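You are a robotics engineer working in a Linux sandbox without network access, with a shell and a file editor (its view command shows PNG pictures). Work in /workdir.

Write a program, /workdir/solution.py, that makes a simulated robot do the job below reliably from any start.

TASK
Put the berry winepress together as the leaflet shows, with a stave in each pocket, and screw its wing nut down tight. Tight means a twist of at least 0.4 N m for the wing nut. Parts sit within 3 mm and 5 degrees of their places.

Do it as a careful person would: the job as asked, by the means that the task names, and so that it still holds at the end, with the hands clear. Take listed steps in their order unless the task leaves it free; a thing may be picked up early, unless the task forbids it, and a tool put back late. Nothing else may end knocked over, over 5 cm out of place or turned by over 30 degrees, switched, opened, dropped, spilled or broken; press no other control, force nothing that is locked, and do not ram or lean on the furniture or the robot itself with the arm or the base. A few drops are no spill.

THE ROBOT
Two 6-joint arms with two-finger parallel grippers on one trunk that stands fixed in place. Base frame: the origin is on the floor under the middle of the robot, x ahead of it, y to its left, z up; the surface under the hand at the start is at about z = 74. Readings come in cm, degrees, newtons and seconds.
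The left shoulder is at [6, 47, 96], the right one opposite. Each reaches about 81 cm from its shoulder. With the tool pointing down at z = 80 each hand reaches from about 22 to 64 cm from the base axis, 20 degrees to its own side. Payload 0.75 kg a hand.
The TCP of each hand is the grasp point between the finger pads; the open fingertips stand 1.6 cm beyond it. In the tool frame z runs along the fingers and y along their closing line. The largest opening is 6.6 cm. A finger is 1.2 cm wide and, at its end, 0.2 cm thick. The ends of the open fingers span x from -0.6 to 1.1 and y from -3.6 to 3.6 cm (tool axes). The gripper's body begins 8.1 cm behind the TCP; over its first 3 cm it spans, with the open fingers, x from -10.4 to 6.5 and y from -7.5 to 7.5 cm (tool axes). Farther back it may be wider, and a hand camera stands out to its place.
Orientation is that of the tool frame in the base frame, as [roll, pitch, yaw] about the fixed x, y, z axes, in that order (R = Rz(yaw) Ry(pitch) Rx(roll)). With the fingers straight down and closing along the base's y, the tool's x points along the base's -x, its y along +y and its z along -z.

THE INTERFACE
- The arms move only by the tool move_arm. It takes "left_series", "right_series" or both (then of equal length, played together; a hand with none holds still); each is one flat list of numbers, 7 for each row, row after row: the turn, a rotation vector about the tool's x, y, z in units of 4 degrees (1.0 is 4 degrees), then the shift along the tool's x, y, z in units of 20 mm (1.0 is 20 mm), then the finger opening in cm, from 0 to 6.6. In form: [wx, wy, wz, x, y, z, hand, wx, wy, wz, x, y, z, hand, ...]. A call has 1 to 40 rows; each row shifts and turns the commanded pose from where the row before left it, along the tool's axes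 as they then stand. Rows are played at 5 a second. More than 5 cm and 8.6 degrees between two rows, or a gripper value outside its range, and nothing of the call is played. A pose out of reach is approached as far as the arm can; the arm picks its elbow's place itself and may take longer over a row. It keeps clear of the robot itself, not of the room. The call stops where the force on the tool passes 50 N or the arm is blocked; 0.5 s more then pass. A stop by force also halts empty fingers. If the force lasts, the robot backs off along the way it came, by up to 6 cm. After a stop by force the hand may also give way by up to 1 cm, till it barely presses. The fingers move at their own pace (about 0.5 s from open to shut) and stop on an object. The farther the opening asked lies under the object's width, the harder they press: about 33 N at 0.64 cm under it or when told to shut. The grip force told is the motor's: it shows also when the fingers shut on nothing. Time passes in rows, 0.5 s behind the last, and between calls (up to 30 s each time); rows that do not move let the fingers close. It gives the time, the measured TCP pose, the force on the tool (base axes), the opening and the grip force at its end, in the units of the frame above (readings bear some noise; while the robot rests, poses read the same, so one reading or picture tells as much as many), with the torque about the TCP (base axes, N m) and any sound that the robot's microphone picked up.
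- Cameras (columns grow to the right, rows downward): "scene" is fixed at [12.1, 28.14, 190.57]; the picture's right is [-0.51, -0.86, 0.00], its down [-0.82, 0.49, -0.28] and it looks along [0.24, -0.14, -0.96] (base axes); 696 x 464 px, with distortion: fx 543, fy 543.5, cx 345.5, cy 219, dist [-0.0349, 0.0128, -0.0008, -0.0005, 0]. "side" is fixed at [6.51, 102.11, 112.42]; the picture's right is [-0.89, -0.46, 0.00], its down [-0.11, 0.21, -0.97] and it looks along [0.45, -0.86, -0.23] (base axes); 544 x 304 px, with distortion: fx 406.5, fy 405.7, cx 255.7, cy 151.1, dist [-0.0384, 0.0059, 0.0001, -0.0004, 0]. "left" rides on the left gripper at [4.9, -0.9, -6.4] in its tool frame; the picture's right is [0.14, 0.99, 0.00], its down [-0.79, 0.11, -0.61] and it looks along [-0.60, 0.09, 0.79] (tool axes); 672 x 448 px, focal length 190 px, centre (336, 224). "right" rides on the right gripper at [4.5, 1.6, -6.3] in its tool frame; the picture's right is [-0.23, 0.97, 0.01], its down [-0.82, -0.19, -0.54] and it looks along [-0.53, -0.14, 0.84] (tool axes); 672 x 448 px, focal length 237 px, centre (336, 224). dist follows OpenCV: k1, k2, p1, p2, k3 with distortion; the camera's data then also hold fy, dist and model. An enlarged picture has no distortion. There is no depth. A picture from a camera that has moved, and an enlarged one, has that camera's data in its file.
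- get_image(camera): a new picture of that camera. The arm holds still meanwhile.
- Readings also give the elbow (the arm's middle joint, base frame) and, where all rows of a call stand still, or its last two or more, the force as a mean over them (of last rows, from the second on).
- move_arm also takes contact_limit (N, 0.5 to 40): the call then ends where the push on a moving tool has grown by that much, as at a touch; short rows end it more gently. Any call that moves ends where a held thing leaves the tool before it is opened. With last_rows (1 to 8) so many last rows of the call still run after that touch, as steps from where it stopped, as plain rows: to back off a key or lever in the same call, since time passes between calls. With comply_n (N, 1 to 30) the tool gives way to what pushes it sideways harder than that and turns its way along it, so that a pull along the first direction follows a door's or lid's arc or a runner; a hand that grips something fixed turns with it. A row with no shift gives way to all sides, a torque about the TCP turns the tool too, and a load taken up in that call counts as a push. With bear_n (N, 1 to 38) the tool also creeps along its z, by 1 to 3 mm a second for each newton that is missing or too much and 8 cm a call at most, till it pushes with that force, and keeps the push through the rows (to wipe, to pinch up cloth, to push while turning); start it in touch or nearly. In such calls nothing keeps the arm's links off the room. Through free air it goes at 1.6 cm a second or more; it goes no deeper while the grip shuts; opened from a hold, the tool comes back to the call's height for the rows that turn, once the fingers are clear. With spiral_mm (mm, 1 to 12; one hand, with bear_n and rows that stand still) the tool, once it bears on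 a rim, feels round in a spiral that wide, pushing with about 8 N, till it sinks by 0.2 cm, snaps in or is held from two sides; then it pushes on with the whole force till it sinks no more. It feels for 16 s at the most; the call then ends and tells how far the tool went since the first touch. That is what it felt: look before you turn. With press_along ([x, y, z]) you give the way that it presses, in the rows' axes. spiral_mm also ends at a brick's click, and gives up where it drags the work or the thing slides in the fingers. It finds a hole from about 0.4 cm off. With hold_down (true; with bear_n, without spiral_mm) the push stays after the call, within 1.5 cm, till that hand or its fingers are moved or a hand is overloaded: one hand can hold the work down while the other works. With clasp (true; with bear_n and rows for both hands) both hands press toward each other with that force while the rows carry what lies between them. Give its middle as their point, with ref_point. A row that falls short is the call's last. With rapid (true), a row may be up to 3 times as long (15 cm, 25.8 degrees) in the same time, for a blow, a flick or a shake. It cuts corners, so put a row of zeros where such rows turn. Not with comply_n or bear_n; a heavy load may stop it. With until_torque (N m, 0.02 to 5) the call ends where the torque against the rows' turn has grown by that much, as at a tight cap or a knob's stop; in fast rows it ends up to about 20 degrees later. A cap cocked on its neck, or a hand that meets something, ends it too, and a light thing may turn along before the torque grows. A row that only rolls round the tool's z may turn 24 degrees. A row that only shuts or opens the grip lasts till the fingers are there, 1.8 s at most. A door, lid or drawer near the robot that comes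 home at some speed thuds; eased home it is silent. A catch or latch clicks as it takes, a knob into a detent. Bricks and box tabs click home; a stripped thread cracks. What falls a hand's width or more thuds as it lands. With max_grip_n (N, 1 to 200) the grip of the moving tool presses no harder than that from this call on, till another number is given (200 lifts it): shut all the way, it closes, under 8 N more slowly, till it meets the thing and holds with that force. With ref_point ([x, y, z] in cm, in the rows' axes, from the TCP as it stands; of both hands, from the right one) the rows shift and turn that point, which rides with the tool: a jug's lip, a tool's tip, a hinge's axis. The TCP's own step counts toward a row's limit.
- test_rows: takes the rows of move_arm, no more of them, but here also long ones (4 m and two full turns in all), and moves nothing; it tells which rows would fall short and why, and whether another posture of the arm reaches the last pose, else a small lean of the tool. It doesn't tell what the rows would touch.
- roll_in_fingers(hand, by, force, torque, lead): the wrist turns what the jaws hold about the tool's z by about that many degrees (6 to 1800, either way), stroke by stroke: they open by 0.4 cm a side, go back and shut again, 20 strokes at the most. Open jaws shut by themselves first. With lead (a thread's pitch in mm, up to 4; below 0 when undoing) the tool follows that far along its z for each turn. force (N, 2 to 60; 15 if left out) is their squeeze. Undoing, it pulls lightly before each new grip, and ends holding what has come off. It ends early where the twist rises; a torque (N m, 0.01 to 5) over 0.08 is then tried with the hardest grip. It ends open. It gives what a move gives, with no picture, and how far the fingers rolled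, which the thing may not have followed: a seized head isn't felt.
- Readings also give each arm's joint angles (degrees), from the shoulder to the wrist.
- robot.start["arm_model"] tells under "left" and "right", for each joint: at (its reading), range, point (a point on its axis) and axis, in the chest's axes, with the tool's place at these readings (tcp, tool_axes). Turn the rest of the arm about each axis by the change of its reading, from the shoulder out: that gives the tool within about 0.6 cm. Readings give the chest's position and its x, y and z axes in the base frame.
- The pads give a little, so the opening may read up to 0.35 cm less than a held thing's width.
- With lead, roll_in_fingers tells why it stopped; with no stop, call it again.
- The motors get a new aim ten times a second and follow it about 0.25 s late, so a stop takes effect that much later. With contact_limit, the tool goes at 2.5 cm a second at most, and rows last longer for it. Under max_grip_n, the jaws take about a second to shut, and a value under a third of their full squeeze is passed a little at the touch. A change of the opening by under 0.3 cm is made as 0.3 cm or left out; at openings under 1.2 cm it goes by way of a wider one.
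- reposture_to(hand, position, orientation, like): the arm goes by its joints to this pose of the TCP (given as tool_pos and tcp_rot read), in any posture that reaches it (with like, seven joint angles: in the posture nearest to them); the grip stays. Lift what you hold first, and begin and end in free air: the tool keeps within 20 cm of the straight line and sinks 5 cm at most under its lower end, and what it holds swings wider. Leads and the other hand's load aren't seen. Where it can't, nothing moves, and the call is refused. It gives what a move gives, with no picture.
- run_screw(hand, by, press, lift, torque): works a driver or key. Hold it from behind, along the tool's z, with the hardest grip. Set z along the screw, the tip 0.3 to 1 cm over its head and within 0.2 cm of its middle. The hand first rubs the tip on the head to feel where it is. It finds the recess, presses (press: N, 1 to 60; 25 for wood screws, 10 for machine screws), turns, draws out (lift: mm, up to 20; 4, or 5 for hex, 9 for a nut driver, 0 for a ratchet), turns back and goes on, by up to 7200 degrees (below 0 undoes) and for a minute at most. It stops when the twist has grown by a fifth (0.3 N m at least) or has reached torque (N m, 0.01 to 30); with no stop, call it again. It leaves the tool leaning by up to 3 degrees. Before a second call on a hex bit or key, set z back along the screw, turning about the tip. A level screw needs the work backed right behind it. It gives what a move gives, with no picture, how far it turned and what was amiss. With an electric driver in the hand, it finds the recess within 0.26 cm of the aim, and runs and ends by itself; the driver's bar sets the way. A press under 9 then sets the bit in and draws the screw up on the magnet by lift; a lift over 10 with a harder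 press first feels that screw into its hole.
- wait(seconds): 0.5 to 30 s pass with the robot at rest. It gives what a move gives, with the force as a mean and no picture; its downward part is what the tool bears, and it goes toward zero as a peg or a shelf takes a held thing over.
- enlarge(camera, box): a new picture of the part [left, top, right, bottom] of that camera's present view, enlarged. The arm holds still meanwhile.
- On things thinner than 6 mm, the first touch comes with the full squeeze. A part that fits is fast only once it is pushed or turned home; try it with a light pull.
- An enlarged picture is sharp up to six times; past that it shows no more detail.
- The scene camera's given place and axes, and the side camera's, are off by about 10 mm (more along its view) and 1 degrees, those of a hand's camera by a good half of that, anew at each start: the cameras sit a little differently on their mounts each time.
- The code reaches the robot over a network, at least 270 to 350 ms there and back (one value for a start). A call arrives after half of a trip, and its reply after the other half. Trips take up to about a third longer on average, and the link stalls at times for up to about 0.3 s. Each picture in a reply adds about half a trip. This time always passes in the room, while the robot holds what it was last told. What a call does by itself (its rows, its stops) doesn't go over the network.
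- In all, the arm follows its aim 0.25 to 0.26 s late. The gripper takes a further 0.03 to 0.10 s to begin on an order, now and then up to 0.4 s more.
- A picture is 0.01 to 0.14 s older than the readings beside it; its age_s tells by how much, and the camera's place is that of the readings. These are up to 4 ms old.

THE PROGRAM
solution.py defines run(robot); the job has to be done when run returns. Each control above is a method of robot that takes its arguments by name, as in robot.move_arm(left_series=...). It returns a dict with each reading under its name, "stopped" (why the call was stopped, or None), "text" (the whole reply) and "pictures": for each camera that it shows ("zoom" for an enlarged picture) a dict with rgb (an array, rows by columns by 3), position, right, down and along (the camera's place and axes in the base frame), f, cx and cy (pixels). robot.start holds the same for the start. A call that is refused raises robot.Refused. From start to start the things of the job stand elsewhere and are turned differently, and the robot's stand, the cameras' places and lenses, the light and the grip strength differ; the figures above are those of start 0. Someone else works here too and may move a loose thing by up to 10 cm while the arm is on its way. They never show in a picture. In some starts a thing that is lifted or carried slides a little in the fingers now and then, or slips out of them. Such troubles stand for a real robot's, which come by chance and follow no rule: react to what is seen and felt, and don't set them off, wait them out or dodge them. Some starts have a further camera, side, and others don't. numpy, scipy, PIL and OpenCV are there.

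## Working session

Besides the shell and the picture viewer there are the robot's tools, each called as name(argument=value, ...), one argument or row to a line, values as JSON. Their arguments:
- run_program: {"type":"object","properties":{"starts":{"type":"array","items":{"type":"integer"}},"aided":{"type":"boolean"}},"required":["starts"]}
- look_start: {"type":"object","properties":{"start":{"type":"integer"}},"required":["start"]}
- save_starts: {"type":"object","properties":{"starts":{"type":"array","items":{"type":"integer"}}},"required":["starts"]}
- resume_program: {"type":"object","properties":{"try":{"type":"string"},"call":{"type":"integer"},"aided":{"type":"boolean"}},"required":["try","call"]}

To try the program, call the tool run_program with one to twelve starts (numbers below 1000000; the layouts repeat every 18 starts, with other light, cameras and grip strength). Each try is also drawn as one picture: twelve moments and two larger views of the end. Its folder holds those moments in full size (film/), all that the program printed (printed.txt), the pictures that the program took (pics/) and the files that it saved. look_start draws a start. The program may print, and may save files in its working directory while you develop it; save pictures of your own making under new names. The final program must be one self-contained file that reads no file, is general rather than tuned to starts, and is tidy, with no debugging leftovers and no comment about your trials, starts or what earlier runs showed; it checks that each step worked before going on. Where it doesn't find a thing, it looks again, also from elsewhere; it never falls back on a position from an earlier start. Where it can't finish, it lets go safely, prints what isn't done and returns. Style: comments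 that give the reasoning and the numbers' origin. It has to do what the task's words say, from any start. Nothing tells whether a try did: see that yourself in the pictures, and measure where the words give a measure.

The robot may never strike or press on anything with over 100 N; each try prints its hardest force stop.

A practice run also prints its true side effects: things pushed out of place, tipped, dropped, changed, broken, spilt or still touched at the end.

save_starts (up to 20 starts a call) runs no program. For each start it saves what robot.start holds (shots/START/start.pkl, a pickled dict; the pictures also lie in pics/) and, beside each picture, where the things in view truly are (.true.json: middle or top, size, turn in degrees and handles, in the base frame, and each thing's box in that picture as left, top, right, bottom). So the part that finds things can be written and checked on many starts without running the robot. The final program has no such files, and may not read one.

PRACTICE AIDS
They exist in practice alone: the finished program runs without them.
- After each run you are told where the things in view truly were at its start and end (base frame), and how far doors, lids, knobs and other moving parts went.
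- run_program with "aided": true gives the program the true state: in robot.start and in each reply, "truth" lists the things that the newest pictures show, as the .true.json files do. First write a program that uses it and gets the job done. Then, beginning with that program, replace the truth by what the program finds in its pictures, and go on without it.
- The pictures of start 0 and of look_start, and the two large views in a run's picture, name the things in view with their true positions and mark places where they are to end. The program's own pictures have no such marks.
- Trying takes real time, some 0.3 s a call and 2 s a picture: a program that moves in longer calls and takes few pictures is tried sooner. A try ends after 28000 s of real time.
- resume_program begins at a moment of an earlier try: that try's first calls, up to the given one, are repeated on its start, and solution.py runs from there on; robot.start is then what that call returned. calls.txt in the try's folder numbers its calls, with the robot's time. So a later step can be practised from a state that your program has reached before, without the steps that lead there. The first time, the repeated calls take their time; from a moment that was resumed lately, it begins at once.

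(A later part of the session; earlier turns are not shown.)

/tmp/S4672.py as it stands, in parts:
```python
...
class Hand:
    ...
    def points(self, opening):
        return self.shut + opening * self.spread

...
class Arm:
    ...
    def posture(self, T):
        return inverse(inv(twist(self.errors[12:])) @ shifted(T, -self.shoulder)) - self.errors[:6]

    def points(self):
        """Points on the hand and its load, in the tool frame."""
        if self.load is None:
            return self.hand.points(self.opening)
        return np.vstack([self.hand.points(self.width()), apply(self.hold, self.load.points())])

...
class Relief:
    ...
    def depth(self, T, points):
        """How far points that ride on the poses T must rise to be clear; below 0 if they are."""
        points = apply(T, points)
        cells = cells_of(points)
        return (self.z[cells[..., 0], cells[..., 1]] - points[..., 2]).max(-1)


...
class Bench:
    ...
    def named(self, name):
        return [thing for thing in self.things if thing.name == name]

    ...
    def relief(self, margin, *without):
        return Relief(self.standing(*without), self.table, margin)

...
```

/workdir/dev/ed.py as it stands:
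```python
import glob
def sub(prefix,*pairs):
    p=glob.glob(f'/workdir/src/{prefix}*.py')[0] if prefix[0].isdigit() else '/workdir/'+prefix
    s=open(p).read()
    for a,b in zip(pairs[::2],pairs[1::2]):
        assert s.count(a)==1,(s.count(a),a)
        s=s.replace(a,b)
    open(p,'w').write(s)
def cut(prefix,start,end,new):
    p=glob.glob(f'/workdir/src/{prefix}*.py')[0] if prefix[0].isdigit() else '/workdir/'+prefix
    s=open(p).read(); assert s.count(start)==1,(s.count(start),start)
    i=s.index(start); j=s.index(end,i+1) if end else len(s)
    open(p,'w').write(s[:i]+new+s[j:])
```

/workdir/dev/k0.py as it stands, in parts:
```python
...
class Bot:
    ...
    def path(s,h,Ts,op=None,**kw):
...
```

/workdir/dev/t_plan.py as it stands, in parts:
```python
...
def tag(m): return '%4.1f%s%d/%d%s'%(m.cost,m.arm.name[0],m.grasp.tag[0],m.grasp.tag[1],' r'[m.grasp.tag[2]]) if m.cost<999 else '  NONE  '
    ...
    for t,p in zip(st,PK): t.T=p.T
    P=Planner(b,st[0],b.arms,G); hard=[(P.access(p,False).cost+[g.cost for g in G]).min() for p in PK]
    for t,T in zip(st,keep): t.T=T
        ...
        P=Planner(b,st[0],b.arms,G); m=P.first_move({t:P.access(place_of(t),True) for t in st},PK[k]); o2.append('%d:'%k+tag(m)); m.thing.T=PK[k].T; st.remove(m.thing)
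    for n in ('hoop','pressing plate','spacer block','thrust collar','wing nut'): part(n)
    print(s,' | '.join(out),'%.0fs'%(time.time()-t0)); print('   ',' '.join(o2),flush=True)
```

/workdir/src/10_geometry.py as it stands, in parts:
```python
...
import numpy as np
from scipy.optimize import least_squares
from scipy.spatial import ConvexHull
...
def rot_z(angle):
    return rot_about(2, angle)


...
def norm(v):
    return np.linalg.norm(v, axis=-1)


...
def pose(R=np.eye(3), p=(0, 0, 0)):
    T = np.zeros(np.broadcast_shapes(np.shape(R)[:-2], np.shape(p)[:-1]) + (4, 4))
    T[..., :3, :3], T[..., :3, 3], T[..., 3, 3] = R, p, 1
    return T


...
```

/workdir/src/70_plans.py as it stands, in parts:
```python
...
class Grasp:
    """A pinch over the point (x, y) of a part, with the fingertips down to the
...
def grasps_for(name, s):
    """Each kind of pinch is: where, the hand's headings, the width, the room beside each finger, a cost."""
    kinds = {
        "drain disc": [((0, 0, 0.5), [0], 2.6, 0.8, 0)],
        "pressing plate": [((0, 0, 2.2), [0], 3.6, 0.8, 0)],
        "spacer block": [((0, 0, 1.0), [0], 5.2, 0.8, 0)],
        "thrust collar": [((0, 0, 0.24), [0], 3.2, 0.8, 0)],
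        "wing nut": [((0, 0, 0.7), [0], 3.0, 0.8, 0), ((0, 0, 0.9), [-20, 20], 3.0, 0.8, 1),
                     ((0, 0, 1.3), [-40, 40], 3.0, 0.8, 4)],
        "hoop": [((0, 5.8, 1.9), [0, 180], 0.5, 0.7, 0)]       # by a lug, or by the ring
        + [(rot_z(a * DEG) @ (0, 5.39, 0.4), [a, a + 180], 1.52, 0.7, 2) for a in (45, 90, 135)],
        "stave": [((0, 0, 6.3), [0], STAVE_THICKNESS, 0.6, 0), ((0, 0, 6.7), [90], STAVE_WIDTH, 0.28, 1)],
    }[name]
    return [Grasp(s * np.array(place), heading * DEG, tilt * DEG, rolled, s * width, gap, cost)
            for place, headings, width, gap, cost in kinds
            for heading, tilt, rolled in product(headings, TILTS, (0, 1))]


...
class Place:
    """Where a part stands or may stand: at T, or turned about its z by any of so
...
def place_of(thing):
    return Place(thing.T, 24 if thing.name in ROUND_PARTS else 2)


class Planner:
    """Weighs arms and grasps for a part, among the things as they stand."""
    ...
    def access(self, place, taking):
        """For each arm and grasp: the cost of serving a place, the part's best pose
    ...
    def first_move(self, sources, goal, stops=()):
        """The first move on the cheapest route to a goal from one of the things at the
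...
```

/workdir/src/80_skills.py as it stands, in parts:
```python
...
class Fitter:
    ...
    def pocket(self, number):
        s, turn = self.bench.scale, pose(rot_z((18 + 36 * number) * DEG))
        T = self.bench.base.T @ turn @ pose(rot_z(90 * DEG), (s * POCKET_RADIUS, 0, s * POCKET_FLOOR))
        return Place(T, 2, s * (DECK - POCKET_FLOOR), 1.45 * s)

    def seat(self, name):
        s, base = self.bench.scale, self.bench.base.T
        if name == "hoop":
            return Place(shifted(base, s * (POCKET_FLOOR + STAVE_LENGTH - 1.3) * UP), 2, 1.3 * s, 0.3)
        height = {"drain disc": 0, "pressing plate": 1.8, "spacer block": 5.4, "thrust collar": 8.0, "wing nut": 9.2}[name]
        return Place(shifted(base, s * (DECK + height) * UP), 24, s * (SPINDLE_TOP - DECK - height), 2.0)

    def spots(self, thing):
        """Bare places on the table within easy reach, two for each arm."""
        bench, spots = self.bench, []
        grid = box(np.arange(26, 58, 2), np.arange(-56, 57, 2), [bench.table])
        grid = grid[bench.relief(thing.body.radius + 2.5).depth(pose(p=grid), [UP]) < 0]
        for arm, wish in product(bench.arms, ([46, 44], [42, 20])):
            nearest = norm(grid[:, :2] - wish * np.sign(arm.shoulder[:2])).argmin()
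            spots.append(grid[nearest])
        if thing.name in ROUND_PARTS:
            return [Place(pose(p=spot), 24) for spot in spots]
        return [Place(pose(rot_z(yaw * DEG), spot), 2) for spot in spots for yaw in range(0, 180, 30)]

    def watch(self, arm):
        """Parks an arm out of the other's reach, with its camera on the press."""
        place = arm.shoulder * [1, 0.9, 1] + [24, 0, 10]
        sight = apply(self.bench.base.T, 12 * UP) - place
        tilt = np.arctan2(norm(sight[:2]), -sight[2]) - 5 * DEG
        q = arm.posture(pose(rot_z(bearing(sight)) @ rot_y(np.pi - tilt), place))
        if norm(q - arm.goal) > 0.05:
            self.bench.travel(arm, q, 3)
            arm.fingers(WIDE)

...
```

```bash
cd /workdir && python - <<'E'
import sys; sys.path.insert(0,'dev')
from ed import *
sub('70','''        "stave": [((0, 0, 6.3), [0], STAVE_THICKNESS, 0.6, 0), ((0, 0, 6.7), [90], STAVE_WIDTH, 0.28, 1)],''','''        "stave": [((0, 0, 6.3), [0], STAVE_THICKNESS, 0.6, 0), ((0, 0, 6.7), [90], STAVE_WIDTH, 0.28, 1),
                  ((0, 0, 6.5), [70, 110], np.hypot(STAVE_WIDTH, STAVE_THICKNESS), 0.28, 5)],''')
sub('10','import least_squares','import least_squares, linear_sum_assignment')
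cut('80','    def spots(','    def watch(','''    def spots(self, thing):
        """Bare places on the table, spread over the room between the robot and the press."""
        grid = box(np.arange(26, 58, 2), np.arange(-56, 57, 2), [self.bench.table])
        grid = grid[self.bench.relief(thing.body.radius + 1.5).depth(pose(p=grid), [UP]) < 0]
        wishes = box((32, 46), (-40, -20, -8, 0, 8, 20, 40), [0])
        spots = grid[np.unique(norm(grid - wishes[:, None]).argmin(1))]
        if thing.name in ROUND_PARTS:
            return [Place(pose(p=spot), 24) for spot in spots]
        return [Place(pose(rot_z(yaw * DEG), spot), 2) for spot in spots for yaw in range(0, 180, 30)]

''')
cut('dev/t_plan.py','    P=Planner(b,st[0],b.arms,G); hard','    for n in (','''    P=Planner(b,st[0],b.arms,G); worst={p:P.access(p,False).cost for p in PK}; left=list(PK); hc=np.array([g.cost for g in G])
    for t,T in zip(st,keep): t.T=T
    o2=[]
    while left:
        P=Planner(b,st[0],b.arms,G); S={t:P.access(place_of(t),True) for t in st}; A=np.array([a.cost for a in S.values()])+hc
        C=np.minimum([(A+P.access(p,False).cost).min((1,2)) for p in left],40); W=np.minimum([(A+worst[p]).min((1,2)) for p in left],40)
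        r,c=linear_sum_assignment(np.minimum(W,C+4)); k=np.argmax((W-.9*C)[r,c]); p=left.pop(r[k]); t=st.pop(c[k])
        m=P.first_move({t:S[t]},p); o2.append('%d:'%PK.index(p)+tag(m)); t.T=p.T
''')
E
cd dev; export OMP_NUM_THREADS=1; (python t_plan.py 0 1 2 3 4 5 6 7 8 > /tmp/p1 2>&1 &  python t_plan.py 9 10 11 12 13 14 15 16 17 >/tmp/p2 2>&1; wait); cat /tmp/p1 /tmp/p2 | grep -E "NONE|>|[1-9][0-9]\.[0-9]|[89]\.[0-9][lr]"
```

```text
0 drain  1.7l0/33  | hoop  2.5l0/24  | press   NONE  >11.5r0/24  | space  5.6r0/55  | thrus   NONE  >11.3r0/24  | wing   6.5r20/55  6s
    1: 5.2l0/48  5: 4.7l0/48  2: 4.4r0/48  7: 2.0r0/12  9: 3.0r0/41  8: 2.0r0/24  4: 1.8r0/24  6: 3.9r0/0  3: 8.2l90/41  0: 6.7r90/33 
5 drain  1.8l0/33  | hoop  1.7l0/24  | press  1.8r0/33  | space  1.6r0/33  | thrus  2.0r0/33  | wing    NONE  (direct)>  NONE   8s
6 drain  1.0l0/33  | hoop  1.4l0/0  | press  7.3r0/48  | space  4.5r0/48  | thrus   NONE  >12.6r0/33  | wing   3.9l0/24  8s
    5: 7.5l0/41r 1: 4.4l0/41  7: 2.7r0/33  9: 3.4r0/41  2: 3.9l0/48  8: 3.0r0/33  0: 8.6r90/55  6: 5.7r90/24  3: 6.3l90/41  4: 6.4l90/41 
    2: 3.2l0/41  5: 3.1l0/41  9: 4.4r0/48  8: 2.9r0/33  4: 3.2r0/33  7: 4.0r0/41  1: 4.2l0/41  3: 6.5r0/48  0: 8.8l0/63  6: 5.4r90/24 
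    0: 9.3l0/63  9: 7.1r0/63  7: 6.4r0/63  2: 2.2l0/33  4: 3.8r0/48  6: 3.6l0/33  1: 3.4l0/41  8: 4.9r0/48  5: 3.0l0/41  3: 6.0l90/33 
12 drain  2.2l0/33  | hoop  2.3r180/24  | press  2.9l0/33  | space  2.0r0/33  | thrus  1.9r0/33  | wing    NONE  (direct)>  NONE   9s
13 drain  1.6l0/33  | hoop  1.5l0/33  | press  1.5l0/33  | space  8.8r0/55  | thrus   NONE  >13.2r0/33  | wing   8.3r-20/55  6s
    8: 7.4r0/63  5: 6.0r0/55  1: 3.7l0/48  2: 2.2l0/33  3: 1.7l0/33  6: 2.0l0/24  4: 3.6l0/24  0: 8.2l90/48  9: 7.3l90/41  7: 8.3r90/48 
17 drain  2.9l0/41  | hoop  4.2l0/33  | press  5.9r0/48  | space  3.3l0/41  | thrus  3.5r0/48  | wing   8.1r-20/41  4s
    8:10.3r0/33r 0:  NONE   2: 2.3l0/41  1: 3.7l0/41  4: 5.4l90/24  6: 4.6r90/33  9:11.6l90/55  3: 8.1l90/24  7: 6.9r90/48  5: 6.8r90/48 
```

```bash
cd /workdir/dev && python - <<'E'
from harness import *
job,b,_,_=pickle.load(open(f'/workdir/dev/states/17.pkl','rb')); F=Fitter(b)
st=b.named('stave'); G=grasps_for('stave',b.scale); P=Planner(b,st[0],b.arms,G)
S=np.array([P.access(place_of(t),True).cost for t in st])
for k in (0,9,8):
    A=P.access(F.pocket(k),False); print('pocket',k,F.pocket(k).T[:3,3])
    for a,g in np.argwhere(np.isfinite(A.cost)): print(a,G[g].tag,'%.1f lift %.1f fall %.1f'%(A.cost[a,g],A.lift[a,g],A.fall[a,g]),b.arms[a].posture(A.pose[a,g]@G[g].T)/DEG,S[:,a,g])
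for a in b.arms: print(a.errors[:6]/DEG)
E
```

```text
pocket 0 [62.53  2.4  77.31]
pocket 9 [61.99 -0.58 77.31]
0 (90, 48, 0, np.float64(2.4)) 4.0 lift 6.4 fall 0.0 [-41.84  60.68  41.35  15.87  33.27 -26.26] [ inf  inf  inf  inf  inf 4.78  inf  inf  inf  inf]
0 (90, 48, 1, np.float64(2.4)) 4.0 lift 6.3 fall 0.0 [-41.92  59.72  43.7   16.78  32.   152.64] [ inf  inf  inf  inf  inf 4.78  inf  inf  inf  inf]
0 (90, 55, 0, np.float64(2.4)) 3.2 lift 7.4 fall 0.0 [-42.27  57.58  51.52  32.65  21.51 -43.07] [ inf  inf  inf  inf  inf 5.05 6.26  inf  inf  inf]
0 (90, 55, 1, np.float64(2.4)) 3.3 lift 6.7 fall 0.0 [-42.35  57.07  53.03  34.46  20.77 134.97] [ inf  inf  inf  inf  inf 4.9  5.88  inf  inf  inf]
1 (0, 48, 0, np.float64(0.9)) 4.0 lift 4.8 fall 0.0 [ 33.47  61.81  40.24  35.26  38.86 -46.3 ] [inf inf inf inf inf inf inf inf inf inf]
1 (0, 48, 1, np.float64(0.9)) 3.6 lift 4.7 fall 0.0 [ 33.31  60.91  42.47  36.35  37.84 132.28] [inf inf inf inf inf inf inf inf inf inf]
1 (0, 55, 0, np.float64(0.9)) 2.9 lift 4.6 fall 0.0 [ 32.71  58.98  49.86  52.98  30.32 -64.02] [inf inf inf inf inf inf inf inf inf inf]
1 (0, 55, 1, np.float64(0.9)) 2.8 lift 4.0 fall 0.0 [ 32.57  58.52  51.29  54.41  29.83 114.28] [inf inf inf inf inf inf inf inf inf inf]
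1 (0, 63, 0, np.float64(0.9)) 2.9 lift 4.0 fall 0.0 [ 31.96  58.13  56.77  80.4   26.69 -91.21] [inf inf inf inf inf inf inf inf inf inf]
1 (0, 63, 1, np.float64(0.9)) 2.9 lift 4.0 fall 0.0 [31.84 57.96 57.69 81.86 26.65 87.1 ] [inf inf inf inf inf inf inf inf inf inf]
1 (0, 72, 0, np.float64(0.9)) 3.0 lift 4.0 fall 0.0 [  31.29   59.22   61.12  108.88   30.16 -119.23] [inf inf inf inf inf inf inf inf inf inf]
1 (0, 72, 1, np.float64(0.9)) 3.0 lift 6.8 fall 0.0 [ 31.21  59.3   61.6  109.71  30.39  59.76] [inf inf inf inf inf inf inf inf inf inf]
pocket 8 [59.8  -2.67 77.31]
0 (90, 48, 1, np.float64(2.4)) 4.6 lift 6.4 fall 0.0 [ -35.44   62.4    38.42  -37.84   40.02 -132.57] [ inf  inf  inf  inf  inf 4.78  inf  inf  inf  inf]
0 (90, 55, 0, np.float64(2.4)) 3.3 lift 6.6 fall 0.0 [-34.87  59.99  46.74 -53.71  31.69  63.02] [ inf  inf  inf  inf  inf 5.05 6.26  inf  inf  inf]
0 (90, 55, 1, np.float64(2.4)) 3.1 lift 6.7 fall 0.0 [ -34.74   59.46   48.31  -55.14   31.12 -115.27] [ inf  inf  inf  inf  inf 4.9  5.88  inf  inf  inf]
0 (90, 63, 0, np.float64(2.4)) 3.0 lift 7.4 fall 0.0 [-34.16  58.81  54.26 -80.76  27.13  89.87] [ inf  inf  inf  inf  inf 5.61  inf  inf  inf  inf]
0 (90, 63, 1, np.float64(2.4)) 3.0 lift 7.2 fall 0.0 [-34.05  58.61  55.24 -82.28  27.06 -88.38] [ inf  inf  inf  inf  inf 5.04  inf  inf  inf  inf]
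0 (90, 72, 0, np.float64(2.4)) 3.1 lift 9.8 fall 0.0 [ -33.53   59.71   58.95 -110.35   29.87  118.97] [inf inf inf inf inf inf inf inf inf inf]
1 (0, 33, 0, np.float64(0.9)) 4.2 lift 4.0 fall 0.0 [41.51 59.92 37.24 -9.73 51.79 21.54] [inf inf inf inf inf inf inf inf inf inf]
1 (0, 33, 1, np.float64(0.9)) 4.1 lift 4.0 fall 0.0 [  41.63   58.4    40.56  -10.09   50.06 -157.85] [ inf 2.92 4.15  inf  inf  inf  inf  inf  inf  inf]
1 (0, 41, 0, np.float64(0.9)) 2.1 lift 4.0 fall 0.0 [ 42.18  53.68  52.87 -17.78  35.6   29.63] [inf inf inf inf inf inf inf inf inf inf]
1 (0, 41, 1, np.float64(0.9)) 2.3 lift 4.0 fall 0.0 [  42.29   52.89   54.83  -18.46   34.54 -149.51] [inf inf inf inf inf inf inf inf inf inf]
1 (0, 48, 0, np.float64(0.9)) 2.3 lift 4.0 fall 0.0 [ 42.73  50.93  61.89 -31.56  24.45  43.38] [inf inf inf inf inf inf inf inf inf inf]
1 (0, 48, 1, np.float64(0.9)) 2.3 lift 4.0 fall 0.0 [  42.84   50.43   63.33  -32.9    23.71 -135.12] [inf inf inf inf inf inf inf inf inf inf]
1 (0, 55, 0, np.float64(0.9)) 3.1 lift 4.0 fall 0.0 [ 43.25  49.71  68.54 -60.02  17.04  71.79] [inf inf inf inf inf inf inf inf inf inf]
1 (0, 72, 0, np.float64(0.9)) 3.8 lift 4.0 fall 0.0 [  44.23   51.57   77.52 -135.07   27.04  146.62] [inf inf inf inf inf inf inf inf inf inf]
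1 (0, 72, 1, np.float64(0.9)) 3.7 lift 4.0 fall 0.0 [  44.29   51.71   77.92 -135.7    27.47  -32.63] [inf inf inf inf inf inf inf inf inf inf]
[-1.14  0.18 -0.04  4.66 -0.8  -1.65]
[ 0.33  0.26 -0.05 -1.54 -0.32 -0.78]
```

```bash
cd /workdir/dev && python - <<'E'
from harness import *
job,b,_,_=pickle.load(open(f'/workdir/dev/states/17.pkl','rb')); F=Fitter(b); s=b.scale
b.named('drain disc')[0].T=F.seat('drain disc').T
R=b.relief(.1); p=F.pocket(0)
for place,h,w in (((0,0,6.3),0,.9),((-.9,0,6.3),0,.9),((0,0,6.7),90,2.4),((0,-.4,6.7),90,2.4),((0,0,6.5),45,2.33),((0,0,6.5),135,2.33),((0,0,6.5),55,2.5),((0,0,6.5),125,2.5)):
  for arm in b.arms:
    o=[]
    for tilt in (41,48,55,63,72,80,88):
        c=[]
        for rolled in (0,1):
            g=Grasp(s*np.array(place),h*DEG,tilt*DEG,rolled,s*w,.3,0); T=p.poses@g.T
            wr=norm(T[:,:3,3]-20*T[:,:3,2]-arm.shoulder); k=wr.argmin(); c.append(R.depth(T[k],arm.hand.points(g.release)))
        o.append('%d: %.1f (%.1f %.1f)'%(tilt,wr[k],*np.maximum(c,0)))
    print(place,h,arm.name[0],' '.join(o))
E
```

```text
(0, 0, 6.3) 0 l 41: 62.9 (0.0 0.0) 48: 61.8 (0.0 0.0) 55: 60.8 (0.0 0.0) 63: 60.0 (0.0 0.0) 72: 59.6 (0.0 0.0) 80: 59.5 (0.0 0.3) 88: 59.9 (0.0 1.8)
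(0, 0, 6.3) 0 r 41: 68.5 (0.0 0.0) 48: 67.8 (0.0 0.0) 55: 67.1 (0.0 0.0) 63: 66.7 (0.0 0.0) 72: 66.4 (0.0 0.0) 80: 66.5 (0.0 1.9) 88: 66.9 (0.3 4.0)
(-0.9, 0, 6.3) 0 l 41: 62.4 (0.0 0.0) 48: 61.3 (0.0 0.0) 55: 60.3 (0.0 0.0) 63: 59.6 (0.0 0.0) 72: 59.1 (0.0 0.0) 80: 59.1 (0.0 0.3) 88: 59.4 (0.0 1.8)
(-0.9, 0, 6.3) 0 r 41: 68.2 (0.0 0.0) 48: 67.4 (0.0 0.0) 55: 66.8 (0.0 0.0) 63: 66.4 (0.0 0.0) 72: 66.2 (0.0 0.2) 80: 66.2 (0.0 2.3) 88: 66.6 (0.3 4.0)
(0, 0, 6.7) 90 l 41: 63.3 (0.0 0.0) 48: 62.2 (0.0 0.0) 55: 61.3 (0.0 0.0) 63: 60.6 (0.0 0.0) 72: 60.1 (0.0 2.7) 80: 60.1 (0.0 5.4) 88: 60.4 (2.2 6.9)
(0, 0, 6.7) 90 r 41: 64.1 (0.0 0.0) 48: 62.7 (0.0 0.0) 55: 61.4 (0.0 0.0) 63: 60.4 (0.0 0.0) 72: 59.7 (0.0 2.7) 80: 59.5 (0.2 5.4) 88: 59.8 (2.7 6.9)
(0, -0.4, 6.7) 90 l 41: 63.1 (0.0 0.0) 48: 62.0 (0.0 0.0) 55: 61.1 (0.0 0.0) 63: 60.4 (0.0 0.0) 72: 59.9 (0.0 2.7) 80: 59.9 (0.0 4.3) 88: 60.2 (0.7 6.9)
(0, -0.4, 6.7) 90 r 41: 63.8 (0.0 0.0) 48: 62.4 (0.0 0.0) 55: 61.2 (0.0 0.0) 63: 60.1 (0.0 0.0) 72: 59.4 (0.0 2.7) 80: 59.2 (0.2 4.3) 88: 59.5 (1.2 6.9)
(0, 0, 6.5) 45 l 41: 58.3 (4.2 4.4) 48: 56.4 (4.6 4.8) 55: 54.8 (5.0 5.2) 63: 53.4 (5.5 5.7) 72: 52.4 (6.1 6.2) 80: 52.1 (6.7 6.8) 88: 52.3 (7.3 7.5)
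(0, 0, 6.5) 45 r 41: 73.7 (4.2 4.4) 48: 73.6 (4.6 4.8) 55: 73.6 (5.0 5.2) 63: 73.7 (5.5 5.7) 72: 73.9 (6.1 6.2) 80: 74.2 (6.7 6.8) 88: 74.6 (7.3 7.5)
(0, 0, 6.5) 135 l 41: 73.2 (0.0 0.0) 48: 73.5 (0.0 0.0) 55: 73.8 (0.0 0.0) 63: 74.1 (0.0 0.0) 72: 74.6 (0.0 2.1) 80: 75.0 (1.3 3.7) 88: 75.4 (4.8 5.1)
(0, 0, 6.5) 135 r 41: 61.7 (4.2 4.4) 48: 59.9 (4.6 4.8) 55: 58.3 (5.0 5.2) 63: 56.9 (5.5 5.7) 72: 55.9 (6.1 6.2) 80: 55.6 (6.7 6.8) 88: 55.9 (7.3 7.5)
(0, 0, 6.5) 55 l 41: 58.6 (3.9 4.2) 48: 56.8 (4.4 4.7) 55: 55.2 (4.8 5.1) 63: 53.8 (5.4 5.6) 72: 52.8 (6.1 6.2) 80: 52.6 (6.7 6.9) 88: 52.8 (7.3 7.6)
(0, 0, 6.5) 55 r 41: 71.3 (3.9 4.2) 48: 70.9 (4.4 4.7) 55: 70.6 (4.8 5.1) 63: 70.4 (5.4 5.6) 72: 70.4 (6.1 6.2) 80: 70.6 (6.7 6.9) 88: 71.0 (7.3 7.6)
(0, 0, 6.5) 125 l 41: 71.3 (3.9 4.2) 48: 71.3 (4.4 4.7) 55: 71.4 (4.8 5.1) 63: 71.5 (5.4 5.6) 72: 71.8 (6.1 6.2) 80: 72.2 (6.7 6.9) 88: 72.6 (7.3 7.7)
(0, 0, 6.5) 125 r 41: 61.4 (3.9 4.2) 48: 59.5 (4.4 4.7) 55: 57.9 (4.8 5.1) 63: 56.4 (5.4 5.6) 72: 55.4 (6.1 6.2) 80: 55.1 (6.7 6.9) 88: 55.3 (7.3 7.7)
```

```bash
cd /workdir/dev && python - <<'E'
from harness import *
d=pickle.load(open('/workdir/shots/0/start.pkl','rb')); m=d['arm_model']['left']
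print([ (j['at'],j['range']) for j in m['joints']] if 'joints' in m else m)
for s in (0,18,36,1,19,37,2,20,3,21):
    T=json.load(open(f'/workdir/shots/{s}/pics/000_scene.true.json'))['things']; print(s,[(t['name'][:5],t['centre'],t.get('yaw')) for t in T if t['name'] in('wing nut','hoop')],T[0]['centre'],T[0]['size'])
E
```

```text
{'at': [49.84, 7.04, 0.0, 68.34, 0.08, 105.35, 49.72], 'range': [[-175.0, 175.0], [-104.0, 70.0], [0.0, 0.0], [2.0, 178.0], [-175.0, 175.0], [-105.0, 126.0], [-175.0, 175.0]], 'point': [[6.0, 47.0, -4.8], [6.0, 47.0, 0.0], [6.0, 47.0, 0.0], [12.18, 39.67, 29.04], [24.67, 24.88, 34.09], [30.91, 17.49, 36.61], [30.81, 17.58, 26.14]], 'axis': [[0.0, 0.0, -1.0], [0.7642, 0.645, 0.0], [0.0, 0.0, 0.0], [0.7642, 0.645, 0.0], [-0.6241, 0.7395, -0.2523], [0.7645, 0.6447, -0.0014], [0.0093, -0.0089, 0.9999]], 'slides': [False, False, False, False, False, False, False], 'tcp': [30.73, 17.66, 16.64], 'tool_axes': [[-1.0, 0.0017, 0.0086], [0.0017, 1.0, 0.0089], [-0.0086, 0.0089, -0.9999]]}
0 [('hoop', [35.9, 15.3, 75.8], -161.0), ('wing ', [56.7, -29.6, 75.7], 54.0)] [46.3, 46.4, 78.7] [2.4, 0.9, 7.9]
18 [('hoop', [35.9, 15.3, 75.8], -161.0), ('wing ', [56.7, -29.6, 75.7], 54.0)] [46.3, 46.4, 78.7] [2.4, 0.9, 7.9]
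36 [('hoop', [35.9, 15.3, 75.8], -161.0), ('wing ', [56.7, -29.6, 75.7], 54.0)] [46.3, 46.4, 78.7] [2.4, 0.9, 7.9]
1 [('hoop', [58.4, 7.2, 75.9], 90.0), ('wing ', [61.8, -48.5, 75.8], -71.0)] [37.8, 27.4, 78.8] [2.3, 0.9, 7.7]
19 [('hoop', [58.4, 7.2, 75.9], 90.0), ('wing ', [61.8, -48.5, 75.8], -71.0)] [37.8, 27.4, 78.8] [2.3, 0.9, 7.7]
37 [('hoop', [58.4, 7.2, 75.9], 90.0), ('wing ', [61.8, -48.5, 75.8], -71.0)] [37.8, 27.4, 78.8] [2.3, 0.9, 7.7]
2 [('hoop', [58.2, 15.0, 75.2], -157.0), ('wing ', [35.8, -6.6, 75.1], 80.0)] [45.8, 37.9, 78.2] [2.4, 0.9, 8.0]
20 [('hoop', [58.2, 15.0, 75.2], -157.0), ('wing ', [35.8, -6.6, 75.1], 80.0)] [45.8, 37.9, 78.2] [2.4, 0.9, 8.0]
3 [('hoop', [66.4, -38.5, 76.4], -127.0), ('wing ', [50.8, -5.6, 76.3], 68.0)] [28.9, 38.9, 79.4] [2.3, 0.9, 7.8]
21 [('hoop', [66.4, -38.5, 76.4], -127.0), ('wing ', [50.8, -5.6, 76.3], 68.0)] [28.9, 38.9, 79.4] [2.3, 0.9, 7.8]
```

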